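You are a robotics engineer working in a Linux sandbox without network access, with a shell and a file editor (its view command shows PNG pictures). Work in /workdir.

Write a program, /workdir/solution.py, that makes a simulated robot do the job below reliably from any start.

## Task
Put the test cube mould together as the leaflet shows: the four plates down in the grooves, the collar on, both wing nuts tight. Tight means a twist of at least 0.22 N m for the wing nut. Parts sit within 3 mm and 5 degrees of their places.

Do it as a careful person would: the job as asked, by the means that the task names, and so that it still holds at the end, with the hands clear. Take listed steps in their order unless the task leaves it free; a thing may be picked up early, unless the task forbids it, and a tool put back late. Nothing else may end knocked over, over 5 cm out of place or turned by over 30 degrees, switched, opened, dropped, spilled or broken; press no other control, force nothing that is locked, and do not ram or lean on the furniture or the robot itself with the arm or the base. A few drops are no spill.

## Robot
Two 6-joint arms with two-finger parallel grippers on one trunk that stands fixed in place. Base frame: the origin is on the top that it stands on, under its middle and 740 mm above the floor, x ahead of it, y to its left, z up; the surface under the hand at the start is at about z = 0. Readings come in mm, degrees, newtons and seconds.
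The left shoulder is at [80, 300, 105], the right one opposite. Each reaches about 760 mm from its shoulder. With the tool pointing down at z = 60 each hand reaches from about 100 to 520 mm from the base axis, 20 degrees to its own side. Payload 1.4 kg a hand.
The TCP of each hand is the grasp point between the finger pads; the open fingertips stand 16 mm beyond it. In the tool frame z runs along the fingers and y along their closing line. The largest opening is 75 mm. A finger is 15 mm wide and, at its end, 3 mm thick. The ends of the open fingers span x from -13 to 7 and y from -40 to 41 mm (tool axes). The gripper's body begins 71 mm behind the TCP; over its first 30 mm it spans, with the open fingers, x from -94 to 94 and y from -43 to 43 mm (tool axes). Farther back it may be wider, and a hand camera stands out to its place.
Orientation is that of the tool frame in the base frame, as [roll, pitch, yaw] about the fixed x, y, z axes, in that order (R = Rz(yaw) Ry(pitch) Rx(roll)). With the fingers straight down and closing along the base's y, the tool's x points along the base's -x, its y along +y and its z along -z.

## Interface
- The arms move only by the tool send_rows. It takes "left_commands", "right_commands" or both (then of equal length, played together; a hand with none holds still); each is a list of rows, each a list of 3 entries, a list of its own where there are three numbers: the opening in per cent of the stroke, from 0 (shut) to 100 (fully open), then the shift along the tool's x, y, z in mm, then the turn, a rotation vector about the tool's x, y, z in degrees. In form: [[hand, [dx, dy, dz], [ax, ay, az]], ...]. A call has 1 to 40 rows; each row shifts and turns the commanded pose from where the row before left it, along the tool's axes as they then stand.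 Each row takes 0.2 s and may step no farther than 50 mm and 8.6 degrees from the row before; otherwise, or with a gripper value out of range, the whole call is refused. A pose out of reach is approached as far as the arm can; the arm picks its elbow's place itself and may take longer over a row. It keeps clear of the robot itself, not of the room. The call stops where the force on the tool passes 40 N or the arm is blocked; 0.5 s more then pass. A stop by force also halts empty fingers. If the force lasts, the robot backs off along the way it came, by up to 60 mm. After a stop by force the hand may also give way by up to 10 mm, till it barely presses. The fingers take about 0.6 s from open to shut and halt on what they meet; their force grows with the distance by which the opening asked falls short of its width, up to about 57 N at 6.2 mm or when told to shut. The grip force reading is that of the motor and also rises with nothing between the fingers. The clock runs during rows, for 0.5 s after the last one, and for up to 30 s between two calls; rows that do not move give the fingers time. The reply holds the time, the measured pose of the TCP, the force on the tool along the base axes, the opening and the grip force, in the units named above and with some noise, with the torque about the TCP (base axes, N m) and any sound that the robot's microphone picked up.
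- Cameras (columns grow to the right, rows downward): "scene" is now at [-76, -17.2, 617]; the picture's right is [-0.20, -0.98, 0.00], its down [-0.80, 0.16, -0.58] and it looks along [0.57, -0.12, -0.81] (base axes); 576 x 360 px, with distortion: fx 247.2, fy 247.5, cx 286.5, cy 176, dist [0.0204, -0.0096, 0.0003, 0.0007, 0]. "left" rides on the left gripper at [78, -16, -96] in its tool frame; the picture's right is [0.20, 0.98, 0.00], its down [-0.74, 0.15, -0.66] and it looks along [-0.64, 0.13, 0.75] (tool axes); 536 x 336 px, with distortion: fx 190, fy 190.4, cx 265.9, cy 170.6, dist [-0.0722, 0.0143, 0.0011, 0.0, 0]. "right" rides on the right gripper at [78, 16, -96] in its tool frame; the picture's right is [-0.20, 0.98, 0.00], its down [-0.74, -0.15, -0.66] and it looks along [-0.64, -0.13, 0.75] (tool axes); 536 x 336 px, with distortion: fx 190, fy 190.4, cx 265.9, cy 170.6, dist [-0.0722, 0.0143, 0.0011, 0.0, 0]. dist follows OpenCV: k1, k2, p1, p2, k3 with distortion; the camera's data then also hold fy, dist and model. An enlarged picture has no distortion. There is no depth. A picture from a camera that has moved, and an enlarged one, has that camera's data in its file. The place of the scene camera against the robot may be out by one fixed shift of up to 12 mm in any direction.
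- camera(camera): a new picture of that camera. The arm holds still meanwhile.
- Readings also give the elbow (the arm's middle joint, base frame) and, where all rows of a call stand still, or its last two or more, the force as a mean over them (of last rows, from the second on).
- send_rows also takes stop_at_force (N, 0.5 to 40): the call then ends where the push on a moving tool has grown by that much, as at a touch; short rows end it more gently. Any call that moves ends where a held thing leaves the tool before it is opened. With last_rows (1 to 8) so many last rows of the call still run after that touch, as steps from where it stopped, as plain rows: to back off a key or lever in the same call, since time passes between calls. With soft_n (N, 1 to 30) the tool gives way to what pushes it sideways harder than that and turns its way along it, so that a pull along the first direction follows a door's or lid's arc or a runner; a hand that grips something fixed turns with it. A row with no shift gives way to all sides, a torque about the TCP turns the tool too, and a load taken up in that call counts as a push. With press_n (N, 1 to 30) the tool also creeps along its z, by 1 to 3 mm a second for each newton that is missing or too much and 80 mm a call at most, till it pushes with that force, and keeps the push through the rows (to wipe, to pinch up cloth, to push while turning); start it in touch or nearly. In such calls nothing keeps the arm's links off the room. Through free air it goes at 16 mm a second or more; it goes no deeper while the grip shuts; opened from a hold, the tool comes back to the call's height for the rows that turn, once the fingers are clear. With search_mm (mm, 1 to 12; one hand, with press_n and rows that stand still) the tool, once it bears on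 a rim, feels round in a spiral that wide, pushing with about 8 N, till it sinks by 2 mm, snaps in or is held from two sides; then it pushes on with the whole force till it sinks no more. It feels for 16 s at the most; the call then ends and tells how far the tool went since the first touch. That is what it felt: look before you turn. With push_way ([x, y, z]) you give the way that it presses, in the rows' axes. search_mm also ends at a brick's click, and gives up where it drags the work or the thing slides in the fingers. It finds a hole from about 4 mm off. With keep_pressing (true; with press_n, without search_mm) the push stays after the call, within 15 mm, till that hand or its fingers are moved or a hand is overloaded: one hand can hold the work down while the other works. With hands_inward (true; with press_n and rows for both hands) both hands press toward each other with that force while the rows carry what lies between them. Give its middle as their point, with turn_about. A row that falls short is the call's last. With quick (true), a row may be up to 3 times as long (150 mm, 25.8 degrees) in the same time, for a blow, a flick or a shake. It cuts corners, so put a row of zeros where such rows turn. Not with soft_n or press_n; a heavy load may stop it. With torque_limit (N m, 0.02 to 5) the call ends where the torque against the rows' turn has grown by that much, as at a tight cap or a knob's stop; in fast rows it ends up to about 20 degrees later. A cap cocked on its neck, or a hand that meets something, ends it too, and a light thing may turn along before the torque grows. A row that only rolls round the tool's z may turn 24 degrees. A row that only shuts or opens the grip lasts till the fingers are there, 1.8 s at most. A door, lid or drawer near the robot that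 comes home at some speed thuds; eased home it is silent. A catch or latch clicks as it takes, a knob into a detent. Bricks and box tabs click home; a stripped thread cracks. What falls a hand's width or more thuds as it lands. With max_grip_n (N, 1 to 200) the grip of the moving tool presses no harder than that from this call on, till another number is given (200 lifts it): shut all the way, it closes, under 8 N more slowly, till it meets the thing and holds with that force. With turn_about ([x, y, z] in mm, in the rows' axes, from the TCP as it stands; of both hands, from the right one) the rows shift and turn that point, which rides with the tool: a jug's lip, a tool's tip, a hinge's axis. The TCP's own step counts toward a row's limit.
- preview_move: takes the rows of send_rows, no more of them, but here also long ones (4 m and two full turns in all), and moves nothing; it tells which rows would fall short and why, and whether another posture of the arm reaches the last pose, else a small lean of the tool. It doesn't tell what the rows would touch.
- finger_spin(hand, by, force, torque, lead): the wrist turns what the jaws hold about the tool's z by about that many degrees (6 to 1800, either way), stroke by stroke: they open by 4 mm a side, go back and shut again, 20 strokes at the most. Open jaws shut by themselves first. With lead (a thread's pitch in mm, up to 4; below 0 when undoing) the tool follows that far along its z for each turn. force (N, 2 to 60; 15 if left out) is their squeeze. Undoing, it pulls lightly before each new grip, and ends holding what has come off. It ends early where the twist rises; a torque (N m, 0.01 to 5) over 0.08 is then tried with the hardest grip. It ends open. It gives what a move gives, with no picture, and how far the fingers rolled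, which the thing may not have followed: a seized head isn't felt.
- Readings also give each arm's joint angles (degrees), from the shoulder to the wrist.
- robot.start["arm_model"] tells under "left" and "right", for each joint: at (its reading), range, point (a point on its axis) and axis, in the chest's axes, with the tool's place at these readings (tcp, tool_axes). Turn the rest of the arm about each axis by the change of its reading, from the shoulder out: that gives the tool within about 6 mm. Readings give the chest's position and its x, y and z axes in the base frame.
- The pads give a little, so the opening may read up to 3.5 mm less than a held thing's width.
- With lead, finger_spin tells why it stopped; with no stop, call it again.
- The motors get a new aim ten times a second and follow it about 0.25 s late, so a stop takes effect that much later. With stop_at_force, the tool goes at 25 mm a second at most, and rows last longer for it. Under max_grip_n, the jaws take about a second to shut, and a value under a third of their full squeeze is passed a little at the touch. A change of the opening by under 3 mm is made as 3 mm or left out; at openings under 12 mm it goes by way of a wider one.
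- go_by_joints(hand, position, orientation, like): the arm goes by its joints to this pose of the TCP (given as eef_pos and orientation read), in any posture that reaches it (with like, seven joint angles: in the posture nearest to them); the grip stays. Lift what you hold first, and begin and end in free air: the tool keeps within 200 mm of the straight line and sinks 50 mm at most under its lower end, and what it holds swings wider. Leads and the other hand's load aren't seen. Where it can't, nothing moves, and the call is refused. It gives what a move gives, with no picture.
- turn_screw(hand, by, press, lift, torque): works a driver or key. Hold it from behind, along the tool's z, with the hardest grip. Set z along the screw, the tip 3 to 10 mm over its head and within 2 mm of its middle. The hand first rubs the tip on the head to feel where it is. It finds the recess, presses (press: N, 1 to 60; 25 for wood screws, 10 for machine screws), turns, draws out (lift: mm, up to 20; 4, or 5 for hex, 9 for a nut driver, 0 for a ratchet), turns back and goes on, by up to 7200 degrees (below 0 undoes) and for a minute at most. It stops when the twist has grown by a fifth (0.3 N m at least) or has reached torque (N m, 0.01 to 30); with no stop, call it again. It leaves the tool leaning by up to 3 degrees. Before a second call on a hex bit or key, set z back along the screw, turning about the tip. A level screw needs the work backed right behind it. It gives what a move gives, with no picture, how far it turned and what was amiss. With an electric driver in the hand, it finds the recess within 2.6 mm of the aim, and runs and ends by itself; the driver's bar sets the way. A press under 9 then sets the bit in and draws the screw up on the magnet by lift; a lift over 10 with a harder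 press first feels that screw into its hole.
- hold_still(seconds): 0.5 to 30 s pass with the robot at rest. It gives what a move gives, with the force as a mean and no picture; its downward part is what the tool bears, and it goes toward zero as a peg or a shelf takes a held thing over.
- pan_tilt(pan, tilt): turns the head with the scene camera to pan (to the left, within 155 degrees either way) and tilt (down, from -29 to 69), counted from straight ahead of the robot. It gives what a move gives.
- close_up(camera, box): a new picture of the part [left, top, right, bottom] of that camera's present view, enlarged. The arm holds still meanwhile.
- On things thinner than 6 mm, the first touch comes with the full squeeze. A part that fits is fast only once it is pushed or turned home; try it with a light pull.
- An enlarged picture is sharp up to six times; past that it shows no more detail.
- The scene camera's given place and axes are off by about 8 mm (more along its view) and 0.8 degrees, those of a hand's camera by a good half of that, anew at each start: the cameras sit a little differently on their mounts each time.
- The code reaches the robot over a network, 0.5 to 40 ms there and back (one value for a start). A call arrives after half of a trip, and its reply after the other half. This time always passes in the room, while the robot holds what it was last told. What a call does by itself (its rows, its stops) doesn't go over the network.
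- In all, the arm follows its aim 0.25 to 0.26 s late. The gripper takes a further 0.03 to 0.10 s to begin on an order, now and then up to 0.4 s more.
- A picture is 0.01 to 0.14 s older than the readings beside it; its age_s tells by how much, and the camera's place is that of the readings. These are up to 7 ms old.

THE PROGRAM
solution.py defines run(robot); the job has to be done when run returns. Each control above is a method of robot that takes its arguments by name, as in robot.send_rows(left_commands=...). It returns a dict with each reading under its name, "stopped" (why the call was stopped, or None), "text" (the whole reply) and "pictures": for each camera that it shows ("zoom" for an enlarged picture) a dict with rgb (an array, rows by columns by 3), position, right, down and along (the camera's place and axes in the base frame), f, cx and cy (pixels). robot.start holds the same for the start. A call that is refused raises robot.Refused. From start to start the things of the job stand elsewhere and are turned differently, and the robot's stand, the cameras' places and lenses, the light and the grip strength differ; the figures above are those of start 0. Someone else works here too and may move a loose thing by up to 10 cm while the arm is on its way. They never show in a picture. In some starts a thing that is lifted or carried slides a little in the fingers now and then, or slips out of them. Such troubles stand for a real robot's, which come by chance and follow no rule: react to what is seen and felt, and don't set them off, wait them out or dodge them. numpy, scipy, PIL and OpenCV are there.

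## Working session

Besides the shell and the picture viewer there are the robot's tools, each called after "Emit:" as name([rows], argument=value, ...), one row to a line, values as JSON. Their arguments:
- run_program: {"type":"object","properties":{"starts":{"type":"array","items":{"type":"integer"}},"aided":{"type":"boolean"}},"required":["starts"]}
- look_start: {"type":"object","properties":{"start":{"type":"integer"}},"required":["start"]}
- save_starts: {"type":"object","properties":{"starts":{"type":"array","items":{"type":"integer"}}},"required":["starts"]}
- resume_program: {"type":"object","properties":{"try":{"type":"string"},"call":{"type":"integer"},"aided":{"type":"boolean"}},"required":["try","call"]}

Start 0 reads:
time: 0.0
left_eef_pos: [399.7, 296.1, 118.9]
left_orientation: [-179.4, 0.4, -179.4]
left_ft_force: [-2.6, -0.3, -0.8]
left_ft_torque: [0.0, 0.01, 0.06]
left_grip_width: 75.0
left_gripper_force: 0.0
left_joint angles: [0.3, 24.6, 0.0, 75.8, 79.1, 89.5, 0.8]
left_elbow: [190.0, 299.0, 345.0]
right_eef_pos: [397.9, -296.7, 131.8]
right_orientation: [179.5, 0.1, 179.5]
right_ft_force: [-1.7, 0.2, 0.4]
right_ft_torque: [-0.04, -0.01, 0.0]
right_grip_width: 75.0
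right_gripper_force: 0.0
right_joint angles: [0.2, 24.8, 0.0, 72.7, 82.4, 89.5, 0.8]
right_elbow: [191.0, -298.9, 345.1]
chest position: [0.0, 0.1, 105.1]
chest axes: [[1.0, 0.0, 0.0], [0.0, 1.0, 0.0], [0.0, 0.0, 1.0]]
head pan, tilt: [-11.5, 54.5]
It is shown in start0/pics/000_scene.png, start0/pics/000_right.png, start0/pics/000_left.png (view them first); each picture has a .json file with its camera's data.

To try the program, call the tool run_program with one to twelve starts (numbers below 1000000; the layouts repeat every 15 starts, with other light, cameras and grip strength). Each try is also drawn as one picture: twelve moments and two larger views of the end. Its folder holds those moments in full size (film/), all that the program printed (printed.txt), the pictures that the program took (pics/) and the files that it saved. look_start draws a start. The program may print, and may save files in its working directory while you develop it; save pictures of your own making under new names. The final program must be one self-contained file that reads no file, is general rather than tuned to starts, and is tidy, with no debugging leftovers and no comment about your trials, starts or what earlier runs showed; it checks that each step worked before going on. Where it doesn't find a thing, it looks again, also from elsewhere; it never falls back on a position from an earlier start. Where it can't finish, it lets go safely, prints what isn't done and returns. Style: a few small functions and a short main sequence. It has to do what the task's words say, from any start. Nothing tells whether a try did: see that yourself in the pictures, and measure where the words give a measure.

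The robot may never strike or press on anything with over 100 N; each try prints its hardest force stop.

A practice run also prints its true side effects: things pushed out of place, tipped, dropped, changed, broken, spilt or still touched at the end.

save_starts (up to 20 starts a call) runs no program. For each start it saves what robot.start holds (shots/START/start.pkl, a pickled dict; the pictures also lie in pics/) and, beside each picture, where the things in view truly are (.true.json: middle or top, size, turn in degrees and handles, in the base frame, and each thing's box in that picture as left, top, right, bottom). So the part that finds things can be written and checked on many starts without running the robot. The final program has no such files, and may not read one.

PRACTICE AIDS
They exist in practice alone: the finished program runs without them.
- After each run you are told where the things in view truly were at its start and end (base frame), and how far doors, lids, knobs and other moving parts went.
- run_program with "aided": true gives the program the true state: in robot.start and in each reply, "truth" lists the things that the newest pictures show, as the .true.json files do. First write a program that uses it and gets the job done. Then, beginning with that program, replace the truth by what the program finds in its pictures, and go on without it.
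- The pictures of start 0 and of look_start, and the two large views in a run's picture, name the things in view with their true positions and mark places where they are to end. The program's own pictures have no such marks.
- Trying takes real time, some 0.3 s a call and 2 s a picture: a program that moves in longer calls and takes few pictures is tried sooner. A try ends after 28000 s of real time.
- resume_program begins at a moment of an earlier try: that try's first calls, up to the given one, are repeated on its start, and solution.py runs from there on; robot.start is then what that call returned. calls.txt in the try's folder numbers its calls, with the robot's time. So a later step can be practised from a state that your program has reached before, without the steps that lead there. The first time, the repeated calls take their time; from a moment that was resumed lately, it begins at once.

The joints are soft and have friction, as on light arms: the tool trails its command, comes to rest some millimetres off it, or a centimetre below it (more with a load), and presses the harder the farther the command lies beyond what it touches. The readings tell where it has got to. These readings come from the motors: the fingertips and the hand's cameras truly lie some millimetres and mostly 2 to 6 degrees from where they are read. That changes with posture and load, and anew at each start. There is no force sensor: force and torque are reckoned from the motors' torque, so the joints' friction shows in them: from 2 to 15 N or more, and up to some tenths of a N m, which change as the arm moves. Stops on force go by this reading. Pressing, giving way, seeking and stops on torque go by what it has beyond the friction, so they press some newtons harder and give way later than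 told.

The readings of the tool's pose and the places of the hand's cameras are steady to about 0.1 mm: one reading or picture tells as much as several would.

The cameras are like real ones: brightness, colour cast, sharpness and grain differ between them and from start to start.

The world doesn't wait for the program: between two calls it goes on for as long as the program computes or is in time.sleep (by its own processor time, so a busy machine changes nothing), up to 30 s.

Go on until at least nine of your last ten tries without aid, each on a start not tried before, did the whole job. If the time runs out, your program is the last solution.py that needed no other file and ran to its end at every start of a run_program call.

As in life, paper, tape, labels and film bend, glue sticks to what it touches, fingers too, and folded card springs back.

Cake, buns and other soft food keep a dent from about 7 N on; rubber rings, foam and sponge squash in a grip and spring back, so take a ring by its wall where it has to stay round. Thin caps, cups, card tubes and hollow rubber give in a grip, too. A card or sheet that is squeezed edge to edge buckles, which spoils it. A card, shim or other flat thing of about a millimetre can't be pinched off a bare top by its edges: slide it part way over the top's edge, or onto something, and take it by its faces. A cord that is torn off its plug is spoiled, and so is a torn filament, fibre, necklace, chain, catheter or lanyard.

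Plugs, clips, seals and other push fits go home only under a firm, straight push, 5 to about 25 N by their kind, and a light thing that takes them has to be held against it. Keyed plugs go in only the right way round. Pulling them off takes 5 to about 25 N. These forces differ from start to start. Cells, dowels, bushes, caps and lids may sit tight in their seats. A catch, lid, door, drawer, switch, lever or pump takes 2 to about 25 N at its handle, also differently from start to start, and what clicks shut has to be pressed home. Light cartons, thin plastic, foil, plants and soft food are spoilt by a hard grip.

```bash
cd /workdir; ls -laR . | head -50; cat start0/pics/*.json; nproc; free -g; python3 -c "import numpy, scipy, cv2, PIL; print(numpy.__version__, scipy.__version__, cv2.__version__, PIL.__version__)"; pip list 2>/dev/null
```

```text
.:
total 16
drwxr-xr-x  4 agent agent 4096 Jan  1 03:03 .
drwxr-xr-x 22 root  root  4096 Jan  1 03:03 ..
drwxr-xr-x  2 agent agent 4096 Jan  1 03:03 pics
drwxr-xr-x  3 agent agent 4096 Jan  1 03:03 start0

./pics:
total 8
drwxr-xr-x 2 agent agent 4096 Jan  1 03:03 .
drwxr-xr-x 4 agent agent 4096 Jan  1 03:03 ..

./start0:
total 12
drwxr-xr-x 3 agent agent 4096 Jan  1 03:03 .
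drwxr-xr-x 4 agent agent 4096 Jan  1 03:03 ..
drwxr-xr-x 2 agent agent 4096 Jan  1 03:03 pics

./start0/pics:
total 808
drwxr-xr-x 2 agent agent   4096 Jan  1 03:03 .
drwxr-xr-x 3 agent agent   4096 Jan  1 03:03 ..
-rw-r--r-- 1 agent agent    271 Jan  1  1970 000_left.json
-rw-r--r-- 1 agent agent 253891 Jan  1  1970 000_left.png
-rw-r--r-- 1 agent agent    269 Jan  1  1970 000_right.json
-rw-r--r-- 1 agent agent 197693 Jan  1  1970 000_right.png
-rw-r--r-- 1 agent agent    274 Jan  1  1970 000_scene.json
-rw-r--r-- 1 agent agent 349159 Jan  1  1970 000_scene.png
{"position": [321.1, 279.6, 214.5], "right": [-0.2126, 0.9771, -0.0096], "down": [0.7327, 0.1659, 0.6601], "along": [0.6465, 0.1333, -0.7512], "f": 190.0, "cx": 265.9, "cy": 170.6, "fy": 190.4, "dist": [-0.0722, 0.0143, 0.0011, 0.0, 0], "model": "radial", "age_s": 0.025}{"position": [320.4, -280.1, 228.9], "right": [0.2119, 0.9772, 0.01], "down": [0.7371, -0.1665, 0.655], "along": [0.6418, -0.1315, -0.7556], "f": 190.0, "cx": 265.9, "cy": 170.6, "fy": 190.4, "dist": [-0.0722, 0.0143, 0.0011, 0.0, 0], "model": "radial", "age_s": 0.044}{"position": [-76.0, -17.2, 617.0], "right": [-0.2002, -0.9798, 0.0], "down": [-0.7972, 0.1629, -0.5813], "along": [0.5695, -0.1164, -0.8137], "f": 247.2, "cx": 286.5, "cy": 176.0, "fy": 247.5, "dist": [0.0204, -0.0096, 0.0003, 0.0007, 0], "model": "radial", "age_s": 0.041}2
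               total        used        free      shared  buff/cache   available
Mem:               3           0           3           0           0           3
Swap:              0           0           0
2.3.5 1.16.1 4.12.0 12.3.0
```

View /workdir/start0/pics/000_scene.png

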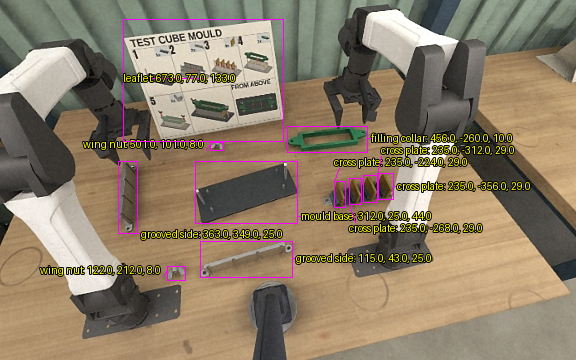

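View /workdir/start0/pics/000_right.png

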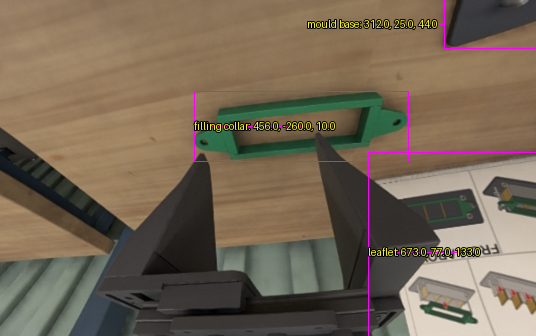

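View /workdir/start0/pics/000_left.png

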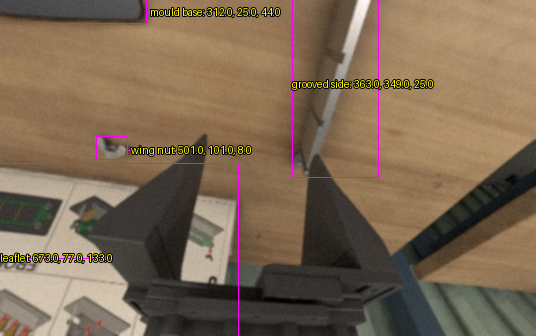

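Emit:
save_starts(starts=[0,1,2,3,4,5,6,7,8,9,10,11,12,13,14])

```text
shots/0: start.pkl, pics/000_scene.true.json, pics/000_right.true.json, pics/000_left.true.json
shots/1: start.pkl, pics/000_scene.true.json, pics/000_right.true.json, pics/000_left.true.json
shots/2: start.pkl, pics/000_scene.true.json, pics/000_right.true.json, pics/000_left.true.json
shots/3: start.pkl, pics/000_scene.true.json, pics/000_right.true.json, pics/000_left.true.json
shots/4: start.pkl, pics/000_scene.true.json, pics/000_right.true.json, pics/000_left.true.json
shots/5: start.pkl, pics/000_scene.true.json, pics/000_right.true.json, pics/000_left.true.json
shots/6: start.pkl, pics/000_scene.true.json, pics/000_right.true.json, pics/000_left.true.json
shots/7: start.pkl, pics/000_scene.true.json, pics/000_right.true.json, pics/000_left.true.json
shots/8: start.pkl, pics/000_scene.true.json, pics/000_right.true.json, pics/000_left.true.json
shots/9: start.pkl, pics/000_scene.true.json, pics/000_right.true.json, pics/000_left.true.json
shots/10: start.pkl, pics/000_scene.true.json, pics/000_right.true.json, pics/000_left.true.json
shots/11: start.pkl, pics/000_scene.true.json, pics/000_right.true.json, pics/000_left.true.json
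shots/12: start.pkl, pics/000_scene.true.json, pics/000_right.true.json, pics/000_left.true.json
shots/13: start.pkl, pics/000_scene.true.json, pics/000_right.true.json, pics/000_left.true.json
shots/14: start.pkl, pics/000_scene.true.json, pics/000_right.true.json, pics/000_left.true.json
```

```bash
cd /workdir; cat > solution.py <<'E'
import numpy as np
def run(robot):
    print({k:v for k,v in robot.start.items() if k!='pictures'})
    r=robot.close_up(camera='scene', box=[120,15,290,145])
    print(r['text'])
    print({k:v for k,v in r['pictures']['zoom'].items() if k!='rgb'}, r['pictures']['zoom']['rgb'].shape)
    for b in [[125,35,210,95],[200,25,285,85],[130,85,215,145],[200,75,285,135],[190,155,300,225],[195,235,300,285],[320,165,400,215],[280,115,375,160],[105,155,155,240],[160,260,195,285],[200,135,235,160]]:
        robot.close_up(camera='scene', box=b)
E
```

```text
(no output)
```

Emit:
run_program(starts=[0], aided=true)

```text
start 0: the program ran to its end; ended at 0 s after 12 calls; force stops 0; side effects: none; picture: runs/002_start0/film.png
truly, at the start (base frame, mm): mould base middle [312.0, 25.0, 44.0], turned 99.0 degrees; grooved side middle [115.0, 43.0, 25.0], turned -85.0 degrees; grooved side middle [363.0, 349.0, 25.0], turned 5.0 degrees; cross plate middle [235.0, -224.0, 29.0], turned -90.0 degrees; cross plate middle [235.0, -268.0, 29.0], turned -90.0 degrees; cross plate middle [235.0, -312.0, 29.0], turned -90.0 degrees; cross plate middle [235.0, -356.0, 29.0], turned -90.0 degrees; filling collar middle [456.0, -260.0, 10.0], turned 87.0 degrees; wing nut middle [122.0, 212.0, 8.0], turned -79.0 degrees; wing nut middle [501.0, 101.0, 8.0], turned -107.0 degrees; leaflet middle [673.0, 77.0, 133.0], turned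 -87.0 degrees
truly, at the end (base frame, mm): mould base middle [312.0, 25.0, 44.0], turned 99.0 degrees; grooved side middle [115.0, 43.0, 25.0], turned -85.0 degrees; grooved side middle [363.0, 349.0, 25.0], turned 5.0 degrees; cross plate middle [235.0, -224.0, 29.0], turned -90.0 degrees; cross plate middle [235.0, -268.0, 29.0], turned -90.0 degrees; cross plate middle [235.0, -312.0, 29.0], turned -90.0 degrees; cross plate middle [235.0, -356.0, 29.0], turned -90.0 degrees; filling collar middle [456.0, -260.0, 10.0], turned 87.0 degrees; wing nut middle [122.0, 212.0, 8.0], turned -79.0 degrees; wing nut middle [501.0, 101.0, 8.0], turned -107.0 degrees; leaflet middle [673.0, 77.0, 133.0], turned -87.0 degrees
me': 'cross plate', 'centre': [235.0, -312.0, 29.0], 'size': [6.0, 55.0, 50.0], 'yaw': -90.0, 'tilt': 0, 'foot_top_z': [4.0, 54.0]}, {'name': 'cross plate', 'centre': [235.0, -356.0, 29.0], 'size': [6.0, 55.0, 50.0], 'yaw': -90.0, 'tilt': 0, 'foot_top_z': [4.0, 54.0]}, {'name': 'filling collar', 'centre': [456.0, -260.0, 10.0], 'size': [266.0, 68.0, 20.0], 'yaw': 87.0, 'tilt': 0, 'foot_top_z': [0.0, 20.0]}, {'name': 'wing nut', 'centre': [122.0, 212.0, 8.0], 'size': [39.0, 16.0, 24.0], 'yaw': -79.0, 'tilt': 90, 'foot_top_z': [0.0, 16.0]}, {'name': 'wing nut', 'centre': [501.0, 101.0, 8.0], 'size': [39.0, 16.0, 24.0], 'yaw': -107.0, 'tilt': 90, 'foot_top_z': [0.0, 16.0]}, {'name': 'leaflet', 'centre': [673.0, 77.0, 133.0], 'size': [420.0, 193.0, 265.0], 'yaw': -87.0, 'tilt': 0, 'foot_top_z': [0.0, 265.0]}], 'arm_model': {'left': {'at': [0.27, 24.64, 0.0, 75.81, 79.1, 89.45, 0.85], 'range': [[-148.0, 173.0], [-88.0, 118.0], [0.0, 0.0], [2.0, 175.0], [-88.0, 88.0], [2.0, 178.0], [-118.0, 118.0]], 'point': [[60.0, 300.0, -40.9], [80.0, 299.9, 0.0], [80.0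, 299.9, 0.0], [190.1, 299.4, 240.0], [441.9, 298.1, 254.5], [482.0, 298.0, 180.9], [442.8, 297.8, 145.2]], 'axis': [[0.0, 0.0, -1.0], [0.0048, 1.0, 0.0], [0.0, 0.0, 0.0], [0.0048, 1.0, 0.0], [0.0048, 1.0, 0.0], [1.0, -0.0048, 0.0078], [-0.0078, 0.0096, 0.9999]], 'slides': [False, False, False, False, False, False, False], 'tcp': [399.8, 296.1, 13.9], 'tool_axes': [[-0.9999, -0.01, -0.0077], [-0.0099, 0.9999, -0.0096], [0.0078, -0.0096, -0.9999]]}, 'right': {'at': [0.22, 24.83, 0.0, 72.68, 82.41, 89.5, 0.76], 'range': [[-148.0, 173.0], [-88.0, 118.0], [0.0, 0.0], [2.0, 175.0], [-88.0, 88.0], [2.0, 178.0], [-118.0, 118.0]], 'point': [[60.0, -300.0, -40.9], [80.0, -299.9, 0.0], [80.0, -299.9, 0.0], [190.8, -299.5, 239.6], [441.6, -298.5, 267.1], [481.2, -298.4, 193.2], [441.7, -298.2, 157.8]], 'axis': [[0.0, 0.0, 1.0], [-0.0038, 1.0, 0.0], [0.0, 0.0, 0.0], [-0.0038, 1.0, 0.0], [-0.0038, 1.0, 0.0], [-1.0, -0.0038, -0.0014], [0.0013, 0.0087, -1.0]], 'slides': [False, False, False, False, False, False, False], 'tcp': [397.9, -296.7, 26.8], 'tool_axes': [[-1.0, 0.0094, -0.0012], [0.0094, 0.9999, 0.0087], [0.0013, 0.0087, -1.0]]}}}
2.78 times; it has an f, cx and cy of its own
{'position': array([-76. , -17.2, 617. ]), 'right': array([-0.2002, -0.9798,  0.    ]), 'down': array([-0.7972,  0.1629, -0.5813]), 'along': array([ 0.5695, -0.1164, -0.8137]), 'f': 686.8, 'cx': 512.9, 'cy': 443.8, 'age_s': 0.048} (358, 576, 3)
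```

```bash
cd /workdir; ls -R runs | head -60; cat runs/002_start0/printed.txt | head -c 5000; echo; cat shots/0/pics/000_scene.true.json
```

```text
runs:
002_start0

runs/002_start0:
calls.txt
film
film.png
pics
printed.txt
solution.py

runs/002_start0/film:
00_0s.png
01_0s.png
02_0s.png
03_0s.png
04_0s.png
05_0s.png
06_0s.png
07_0s.png
08_0s.png
09_0s.png
10_0s.png
11_0s.png

runs/002_start0/pics:
000_left.json
000_left.png
000_right.json
000_right.png
000_scene.json
000_scene.png
001_zoom.json
001_zoom.png
002_zoom.json
002_zoom.png
003_zoom.json
003_zoom.png
004_zoom.json
004_zoom.png
005_zoom.json
005_zoom.png
006_zoom.json
006_zoom.png
007_zoom.json
007_zoom.png
008_zoom.json
008_zoom.png
009_zoom.json
009_zoom.png
010_zoom.json
010_zoom.png
011_zoom.json
011_zoom.png
012_zoom.json
012_zoom.png
{'stopped': None, 'text': 'time: 0.0\nleft_eef_pos: [399.7, 296.1, 118.9]\nleft_orientation: [-179.4, 0.4, -179.4]\nleft_ft_force: [-2.6, -0.3, -0.8]\nleft_ft_torque: [0.0, 0.01, 0.06]\nleft_grip_width: 75.0\nleft_gripper_force: 0.0\nleft_joint angles: [0.3, 24.6, 0.0, 75.8, 79.1, 89.5, 0.8]\nleft_elbow: [190.0, 299.0, 345.0]\nright_eef_pos: [397.9, -296.7, 131.8]\nright_orientation: [179.5, 0.1, 179.5]\nright_ft_force: [-1.7, 0.2, 0.4]\nright_ft_torque: [-0.04, -0.01, 0.0]\nright_grip_width: 75.0\nright_gripper_force: 0.0\nright_joint angles: [0.2, 24.8, 0.0, 72.7, 82.4, 89.5, 0.8]\nright_elbow: [191.0, -298.9, 345.1]\nchest position: [0.0, 0.1, 105.1]\nchest axes: [[1.0, 0.0, 0.0], [0.0, 1.0, 0.0], [0.0, 0.0, 1.0]]\nhead pan, tilt: [-11.5, 54.5]', 'time': 0.0, 'left_eef_pos': [399.7, 296.1, 118.9], 'left_orientation': [-179.4, 0.4, -179.4], 'left_ft_force': [-2.6, -0.3, -0.8], 'left_ft_torque': [0.0, 0.01, 0.06], 'left_grip_width': 75.0, 'left_gripper_force': 0.0, 'left_joint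 angles': [0.3, 24.6, 0.0, 75.8, 79.1, 89.5, 0.8], 'left_elbow': [190.0, 299.0, 345.0], 'right_eef_pos': [397.9, -296.7, 131.8], 'right_orientation': [179.5, 0.1, 179.5], 'right_ft_force': [-1.7, 0.2, 0.4], 'right_ft_torque': [-0.04, -0.01, 0.0], 'right_grip_width': 75.0, 'right_gripper_force': 0.0, 'right_joint angles': [0.2, 24.8, 0.0, 72.7, 82.4, 89.5, 0.8], 'right_elbow': [191.0, -298.9, 345.1], 'chest position': [0.0, 0.1, 105.1], 'chest axes': [[1.0, 0.0, 0.0], [0.0, 1.0, 0.0], [0.0, 0.0, 1.0]], 'head pan, tilt': [-11.5, 54.5], 'truth': [{'name': 'mould base', 'centre': [312.0, 25.0, 44.0], 'size': [276.0, 112.0, 87.0], 'yaw': 99.0, 'tilt': 0, 'foot_top_z': [0.0, 87.0]}, {'name': 'grooved side', 'centre': [115.0, 43.0, 25.0], 'size': [225.0, 19.0, 50.0], 'yaw': -85.0, 'tilt': 0, 'foot_top_z': [0.0, 50.0]}, {'name': 'grooved side', 'centre': [363.0, 349.0, 25.0], 'size': [225.0, 19.0, 50.0], 'yaw': 5.0, 'tilt': 0, 'foot_top_z': [0.0, 50.0]}, {'name': 'cross plate', 'centre': [235.0, -224.0, 29.0], 'size': [6.0, 55.0, 50.0], 'yaw': -90.0, 'tilt': 0, 'foot_top_z': [4.0, 54.0]}, {'name': 'cross plate', 'centre': [235.0, -268.0, 29.0], 'size': [6.0, 55.0, 50.0], 'yaw': -90.0, 'tilt': 0, 'foot_top_z': [4.0, 54.0]}, {'name': 'cross plate', 'centre': [235.0, -312.0, 29.0], 'size': [6.0, 55.0, 50.0], 'yaw': -90.0, 'tilt': 0, 'foot_top_z': [4.0, 54.0]}, {'name': 'cross plate', 'centre': [235.0, -356.0, 29.0], 'size': [6.0, 55.0, 50.0], 'yaw': -90.0, 'tilt': 0, 'foot_top_z': [4.0, 54.0]}, {'name': 'filling collar', 'centre': [456.0, -260.0, 10.0], 'size': [266.0, 68.0, 20.0], 'yaw': 87.0, 'tilt': 0, 'foot_top_z': [0.0, 20.0]}, {'name': 'wing nut', 'centre': [122.0, 212.0, 8.0], 'size': [39.0, 16.0, 24.0], 'yaw': -79.0, 'tilt': 90, 'foot_top_z': [0.0, 16.0]}, {'name': 'wing nut',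 'centre': [501.0, 101.0, 8.0], 'size': [39.0, 16.0, 24.0], 'yaw': -107.0, 'tilt': 90, 'foot_top_z': [0.0, 16.0]}, {'name': 'leaflet', 'centre': [673.0, 77.0, 133.0], 'size': [420.0, 193.0, 265.0], 'yaw': -87.0, 'tilt': 0, 'foot_top_z': [0.0, 265.0]}], 'arm_model': {'left': {'at': [0.27, 24.64, 0.0, 75.81, 79.1, 89.45, 0.85], 'range': [[-148.0, 173.0], [-88.0, 118.0], [0.0, 0.0], [2.0, 175.0], [-88.0, 88.0], [2.0, 178.0], [-118.0, 118.0]], 'point': [[60.0, 300.0, -40.9], [80.0, 299.9, 0.0], [80.0, 299.9, 0.0], [190.1, 299.4, 240.0], [441.9, 298.1, 254.5], [482.0, 298.0, 180.9], [442.8, 297.8, 145.2]], 'axis': [[0.0, 0.0, -1.0], [0.0048, 1.0, 0.0], [0.0, 0.0, 0.0], [0.0048, 1.0, 0.0], [0.0048, 1.0, 0.0], [1.0, -0.0048, 0.0078], [-0.0078, 0.0096, 0.9999]], 'slides': [False, False, False, False, False, False, False], 'tcp': [399.8, 296.1, 13.9], 'tool_axes': [[-0.9999, -0.01, -0.0077], [-0.0099, 0.9999, -0.0096], [0.0078, -0.0096, -0.9999]]}, 'right': {'at': [0.22, 24.83, 0.0, 72.68, 82.41, 89.5, 0.76], 'range': [[-148.0, 173.0], [-88.0, 118.0], [0.0, 0.0], [2.0, 175.0], [-88.0, 88.0], [2.0, 178.0], [-118.0, 118.0]], 'point': [[60.0, -300.0, -40.9], [80.0, -299.9, 0.0], [80.0, -299.9, 0.0], [190.8, -299.5, 239.6], [441.6, -298.5, 267.1], [481.2, -298.4, 193.2], [441.7, -298.2, 157.8]], 'axis': [[0.0, 0.0, 1.0], [-0.0038, 1.0, 0.0], [0.0, 0.0, 0.0], [-0.0038, 1.0, 0.0], [-0.0038, 1.0, 0.0], [-1.0, -0.0038, -0.0014], [0.0013, 0.0087, -1.0]], 'slides': [False, False, False, False, False, False, False], 'tcp': [397.9, -296.7, 26.8], 'tool_axes': [[-1.0, 0.0094, -0.0012], [0.0094, 0.9999, 0.0087], [0.0013, 0.0087, -1.0]]}}}
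2.78 times; it has an f, cx and cy of its own
{'position': array([-76. , -17.2, 617. ]), 'right': array([-0.2002, -0.9798,  0.    ]), 'down': array([-0.7972,  0.1629, -0.5813]), 'along': array([ 0.5695, -0.1164, -0.8137]), 'f': 686.8, 'cx': 512.9, 'cy': 443.8, 'age_s': 0.048} (358, 576, 3)

{"time_s": 0.0, "things": [{"name": "mould base", "centre": [312.0, 25.0, 44.0], "size": [276.0, 112.0, 87.0], "yaw": 99.0, "tilt": 0, "foot_top_z": [0.0, 87.0], "box": [195, 161, 297, 223]}, {"name": "grooved side", "centre": [115.0, 43.0, 25.0], "size": [225.0, 19.0, 50.0], "yaw": -85.0, "tilt": 0, "foot_top_z": [0.0, 50.0], "box": [200, 241, 292, 277]}, {"name": "grooved side", "centre": [363.0, 349.0, 25.0], "size": [225.0, 19.0, 50.0], "yaw": 5.0, "tilt": 0, "foot_top_z": [0.0, 50.0], "box": [118, 161, 137, 233]}, {"name": "cross plate", "centre": [235.0, -224.0, 29.0], "size": [6.0, 55.0, 50.0], "yaw": -90.0, "tilt": 0, "foot_top_z": [4.0, 54.0], "box": [334, 181, 345, 207]}, {"name": "cross plate", "centre": [235.0, -268.0, 29.0], "size": [6.0, 55.0, 50.0], "yaw": -90.0, "tilt": 0, "foot_top_z": [4.0, 54.0], "box": [349, 178, 361, 204]}, {"name": "cross plate", "centre": [235.0, -312.0, 29.0], "size": [6.0, 55.0, 50.0], "yaw": -90.0, "tilt": 0, "foot_top_z": [4.0, 54.0], "box": [363, 175, 377, 202]}, {"name": "cross plate", "centre": [235.0, -356.0, 29.0], "size": [6.0, 55.0, 50.0], "yaw": -90.0, "tilt": 0, "foot_top_z": [4.0, 54.0], "box": [378, 173, 393, 199]}, {"name": "filling collar", "centre": [456.0, -260.0, 10.0], "size": [266.0, 68.0, 20.0], "yaw": 87.0, "tilt": 0, "foot_top_z": [0.0, 20.0], "box": [287, 126, 367, 152]}, {"name": "wing nut", "centre": [122.0, 212.0, 8.0], "size": [39.0, 16.0, 24.0], "yaw": -79.0, "tilt": 90, "foot_top_z": [0.0, 16.0], "box": [167, 266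, 185, 280]}, {"name": "wing nut", "centre": [501.0, 101.0, 8.0], "size": [39.0, 16.0, 24.0], "yaw": -107.0, "tilt": 90, "foot_top_z": [0.0, 16.0], "box": [210, 142, 223, 150]}, {"name": "leaflet", "centre": [673.0, 77.0, 133.0], "size": [420.0, 193.0, 265.0], "yaw": -87.0, "tilt": 0, "foot_top_z": [0.0, 265.0], "box": [123, 19, 283, 141]}]}
```

```bash
cd /workdir; mkdir -p tmp; cat > mont.py <<'E'
import sys
from PIL import Image
def mont(files, out, cols=2, scale=1.0):
    ims=[Image.open(f).convert('RGB') for f in files]
    w=max(i.width for i in ims); h=max(i.height for i in ims)
    w=int(w*scale);h=int(h*scale)
    rows=(len(ims)+cols-1)//cols
    M=Image.new('RGB',(w*cols,h*rows))
    for k,i in enumerate(ims):
        M.paste(i.resize((int(i.width*scale),int(i.height*scale)),Image.LANCZOS),((k%cols)*w,(k//cols)*h))
    M.save(out)
if __name__=='__main__':
    mont(sys.argv[4:],sys.argv[1],int(sys.argv[2]),float(sys.argv[3]))
E
P=runs/002_start0/pics
python3 mont.py tmp/a.png 2 1.5 $P/00[2-5]_zoom.png
python3 mont.py tmp/b.png 2 1.4 $P/00[6-9]_zoom.png $P/01[1-2]_zoom.png
python3 mont.py tmp/c.png 1 2 $P/001_zoom.png
```

```text
(no output)
```

View /workdir/tmp/a.png

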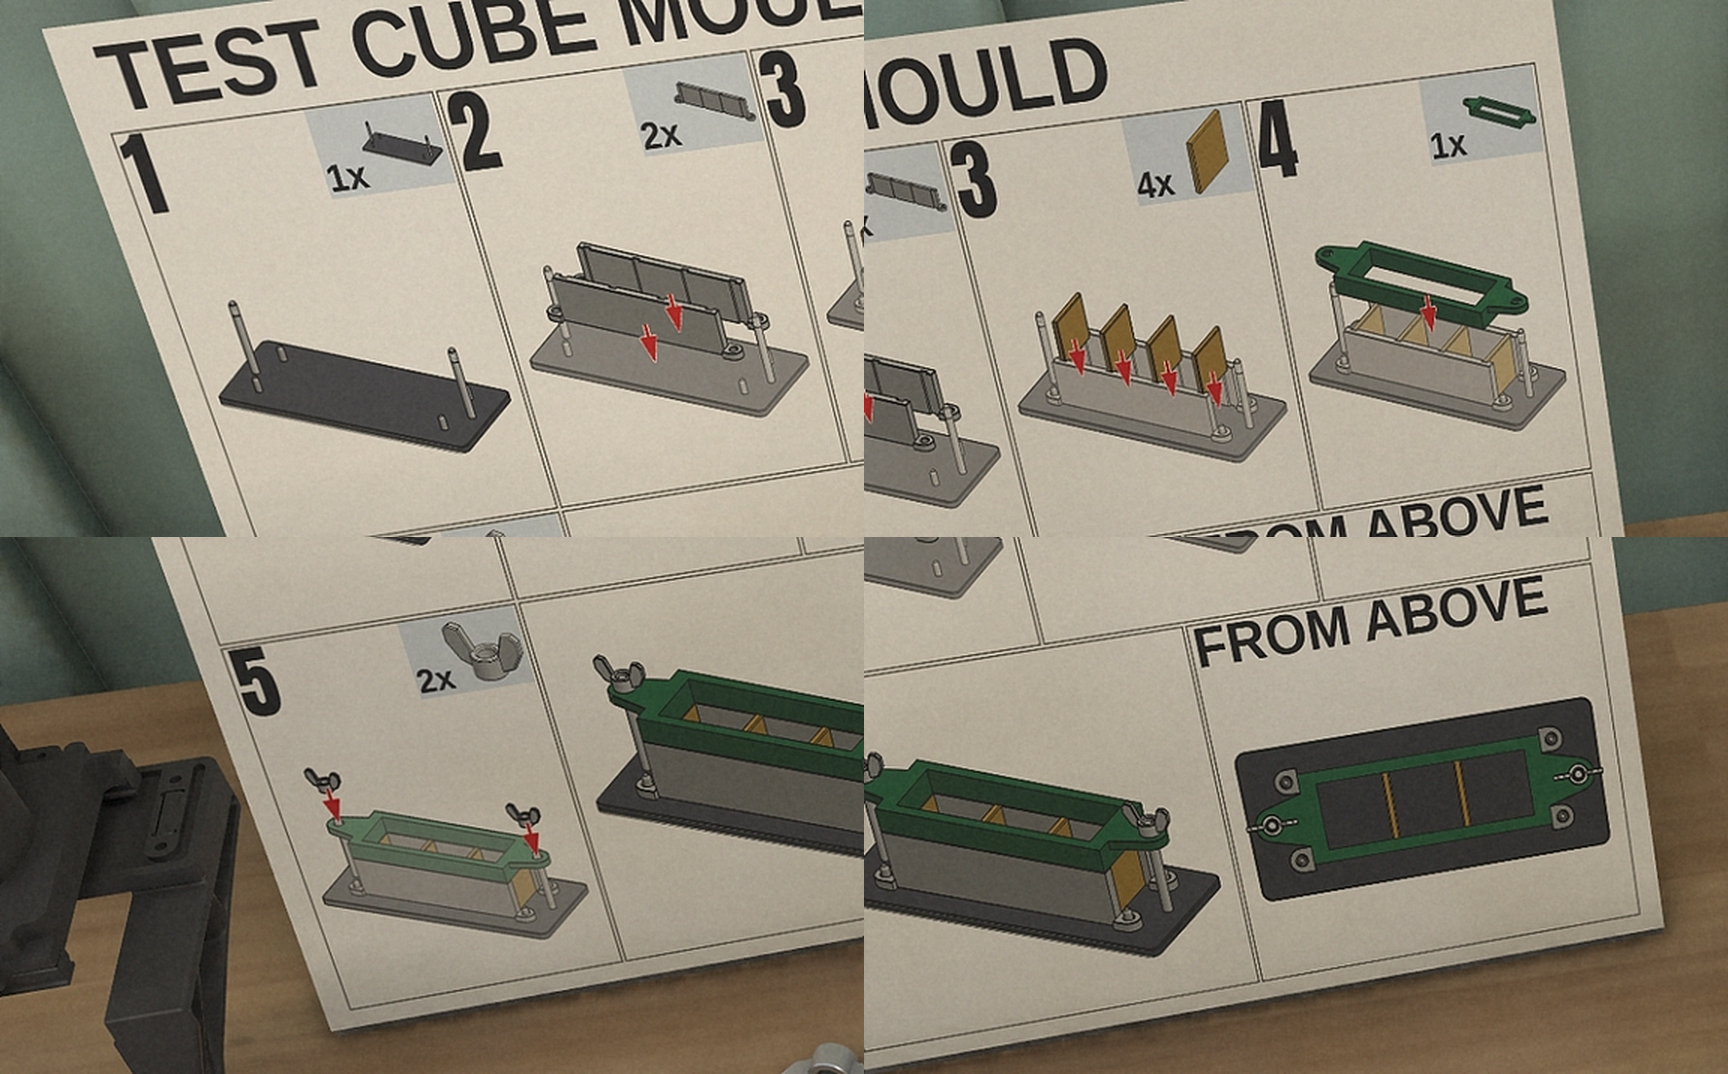

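View /workdir/tmp/b.png

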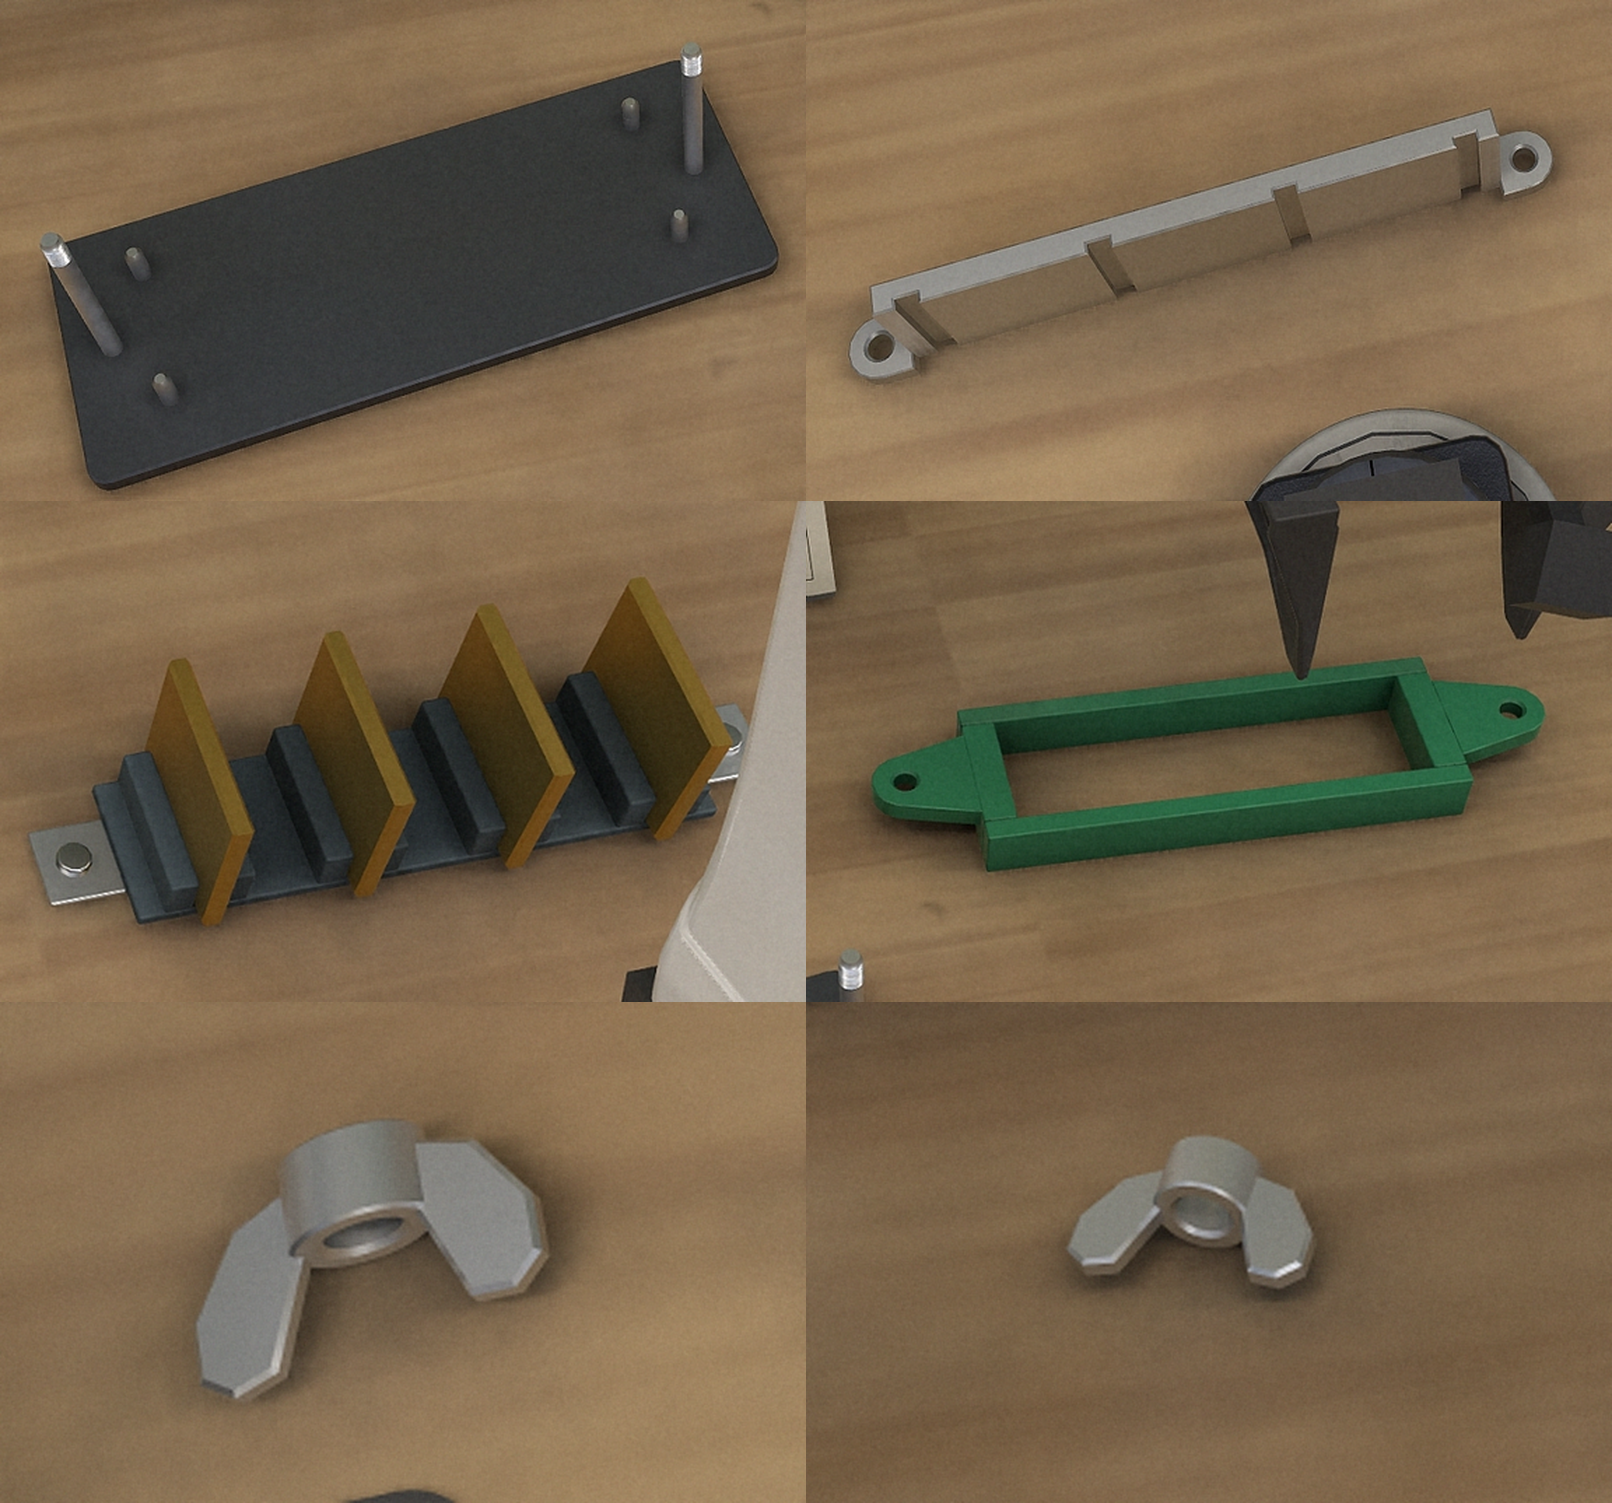

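```bash
cd /workdir; python3 mont.py tmp/a.png 3 1.0 $(for i in $(seq 0 14); do echo shots/$i/pics/000_scene.png; done)
python3 - <<'E'
import pickle,json,glob
for i in range(15):
    s=pickle.load(open(f'shots/{i}/start.pkl','rb'))
    th={}
    for c in ['scene','left','right']:
        for t in json.load(open(f'shots/{i}/pics/000_{c}.true.json'))['things']:
            th[(t['name'],tuple(t['centre']))]=t
    print(i, s['left_eef_pos'], s['right_eef_pos'], s['head pan, tilt'], s['pictures']['scene']['position'], s['chest position'], s['pictures']['scene']['rgb'].shape, s['pictures']['scene']['f'],s['pictures']['left']['f'])
    print('   ', '; '.join(f"{t['name'][:9]} {[int(x) for x in t['centre']]} y{t['yaw']:.0f} t{t['tilt']}"+(f" {t['size']}" if t['name'] in ('mould base','wing nut') else '') for t in th.values()))
E
```

```text
0 [399.7, 296.1, 118.9] [397.9, -296.7, 131.8] [-11.5, 54.5] [-76.  -17.2 617. ] [0.0, 0.1, 105.1] (360, 576, 3) 247.2 190.0
    mould bas [312, 25, 44] y99 t0 [276.0, 112.0, 87.0]; grooved s [115, 43, 25] y-85 t0; grooved s [363, 349, 25] y5 t0; cross pla [235, -224, 29] y-90 t0; cross pla [235, -268, 29] y-90 t0; cross pla [235, -312, 29] y-90 t0; cross pla [235, -356, 29] y-90 t0; filling c [456, -260, 10] y87 t0; wing nut [122, 212, 8] y-79 t90 [39.0, 16.0, 24.0]; wing nut [501, 101, 8] y-107 t90 [39.0, 16.0, 24.0]; leaflet [673, 77, 133] y-87 t0
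1 [398.9, 296.7, 130.6] [399.5, -296.8, 130.6] [15.4, 46.1] [-67.4  25.5 630.3] [0.1, 0.0, 105.1] (360, 576, 3) 250.5 190.0
    mould bas [350, 245, 44] y172 t0 [276.0, 112.0, 87.0]; grooved s [325, 475, 25] y-89 t0; grooved s [141, 479, 25] y9 t0; cross pla [235, -24, 29] y-90 t0; cross pla [235, -68, 29] y-90 t0; cross pla [235, -112, 29] y-90 t0; cross pla [235, -156, 29] y-90 t0; filling c [428, 11, 10] y-122 t0; wing nut [491, 385, 8] y50 t90 [39.0, 16.0, 24.0]; wing nut [437, 435, 8] y85 t90 [39.0, 16.0, 24.0]; leaflet [672, 149, 133] y-86 t0
2 [399.7, 296.6, 133.0] [399.6, -297.5, 130.9] [8.2, 53.8] [-74.3  12.4 618. ] [-0.0, -0.1, 104.9] (360, 576, 3) 273.0 190.0
    mould bas [282, 14, 44] y147 t0 [276.0, 112.0, 87.0]; grooved s [404, 270, 25] y-120 t0; grooved s [177, 383, 25] y93 t0; cross pla [235, -124, 29] y-90 t0; cross pla [235, -168, 29] y-90 t0; cross pla [235, -212, 29] y-90 t0; cross pla [235, -256, 29] y-90 t0; filling c [416, -217, 10] y18 t0; wing nut [266, 360, 8] y111 t90 [39.0, 16.0, 24.0]; wing nut [294, 213, 8] y-118 t90 [39.0, 16.0, 24.0]; leaflet [665, 217, 133] y-87 t0
3 [399.5, 296.7, 131.1] [399.9, -296.7, 130.6] [17.8, 57.2] [-82.   25.  612.9] [0.0, -0.1, 105.1] (360, 576, 3) 258.1 190.0
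    mould bas [166, 89, 44] y-100 t0 [276.0, 112.0, 87.0]; grooved s [331, 433, 25] y-86 t0; grooved s [495, 287, 25] y-79 t0; cross pla [235, -124, 29] y-90 t0; cross pla [235, -168, 29] y-90 t0; cross pla [235, -212, 29] y-90 t0; cross pla [235, -256, 29] y-90 t0; filling c [351, 84, 10] y-114 t0; wing nut [351, 257, 8] y131 t90 [39.0, 16.0, 24.0]; wing nut [196, 326, 8] y89 t90 [39.0, 16.0, 24.0]; leaflet [675, 12, 133] y-89 t0
4 [399.5, 296.5, 130.1] [400.1, -297.0, 130.8] [4.1, 57.2] [-78.3   5.9 613.1] [0.1, 0.1, 105.0] (360, 576, 3) 288.7 190.0
    mould bas [214, 20, 44] y-86 t0 [276.0, 112.0, 87.0]; grooved s [365, 277, 25] y-1 t0; grooved s [216, 352, 25] y-93 t0; cross pla [235, -224, 29] y-90 t0; cross pla [235, -268, 29] y-90 t0; cross pla [235, -312, 29] y-90 t0; cross pla [235, -356, 29] y-90 t0; filling c [439, -203, 10] y-73 t0; wing nut [413, 43, 8] y-116 t90 [39.0, 16.0, 24.0]; wing nut [353, 200, 8] y118 t90 [39.0, 16.0, 24.0]; leaflet [664, 71, 133] y-92 t0
5 [399.5, 296.8, 131.8] [399.3, -296.8, 130.5] [26.5, 64.2] [-96.1  31.8 603.5] [0.1, -0.4, 105.0] (360, 576, 3) 241.9 190.0
    mould bas [267, 290, 44] y-93 t0 [276.0, 112.0, 87.0]; grooved s [439, 664, 25] y-116 t0; grooved s [31, 590, 25] y123 t0; cross pla [235, 76, 29] y-90 t0; cross pla [235, 32, 29] y-90 t0; cross pla [235, -12, 29] y-90 t0; cross pla [235, -56, 29] y-90 t0; filling c [458, 122, 10] y-72 t0; wing nut [410, 378, 8] y174 t90 [39.0, 16.0, 24.0]; leaflet [681, 346, 133] y-91 t0
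6 [389.1, 218.2, 132.8] [399.5, -296.5, 131.0] [-9.8, 62.6] [-87.1 -12.5 605.6] [-0.1, -0.0, 105.2] (360, 576, 3) 285.5 190.0
    mould bas [340, -79, 44] y117 t0 [276.0, 112.0, 87.0]; grooved s [123, 98, 25] y134 t0; grooved s [0, -142, 25] y58 t0; cross pla [466, -346, 29] y-45 t0; cross pla [497, -377, 29] y-45 t0; cross pla [528, -408, 29] y-45 t0; cross pla [559, -439, 29] y-45 t0; filling c [666, -278, 10] y-73 t0; wing nut [221, 66, 8] y153 t90 [39.0, 16.0, 24.0]; wing nut [354, 126, 8] y-76 t90 [39.0, 16.0, 24.0]; leaflet [609, 149, 133] y-44 t0
7 [399.4, 296.1, 132.2] [399.5, -296.7, 130.7] [5.0, 54.5] [-74.6   7.4 617. ] [-0.2, 0.1, 105.0] (360, 576, 3) 256.4 190.0
    mould bas [380, -42, 44] y-27 t0 [276.0, 112.0, 87.0]; grooved s [257, 191, 25] y-117 t0; grooved s [132, 27, 25] y92 t0; cross pla [235, -224, 29] y-90 t0; cross pla [235, -268, 29] y-90 t0; cross pla [235, -312, 29] y-90 t0; cross pla [235, -356, 29] y-90 t0; filling c [434, -328, 10] y3 t0; wing nut [418, 273, 8] y-8 t90 [39.0, 16.0, 24.0]; wing nut [385, 115, 8] y-147 t90 [39.0, 16.0, 24.0]; leaflet [649, -51, 133] y-88 t0Traceback (most recent call last):
  File "<stdin>", line 8, in <module>
KeyError: 'head pan, tilt'
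```

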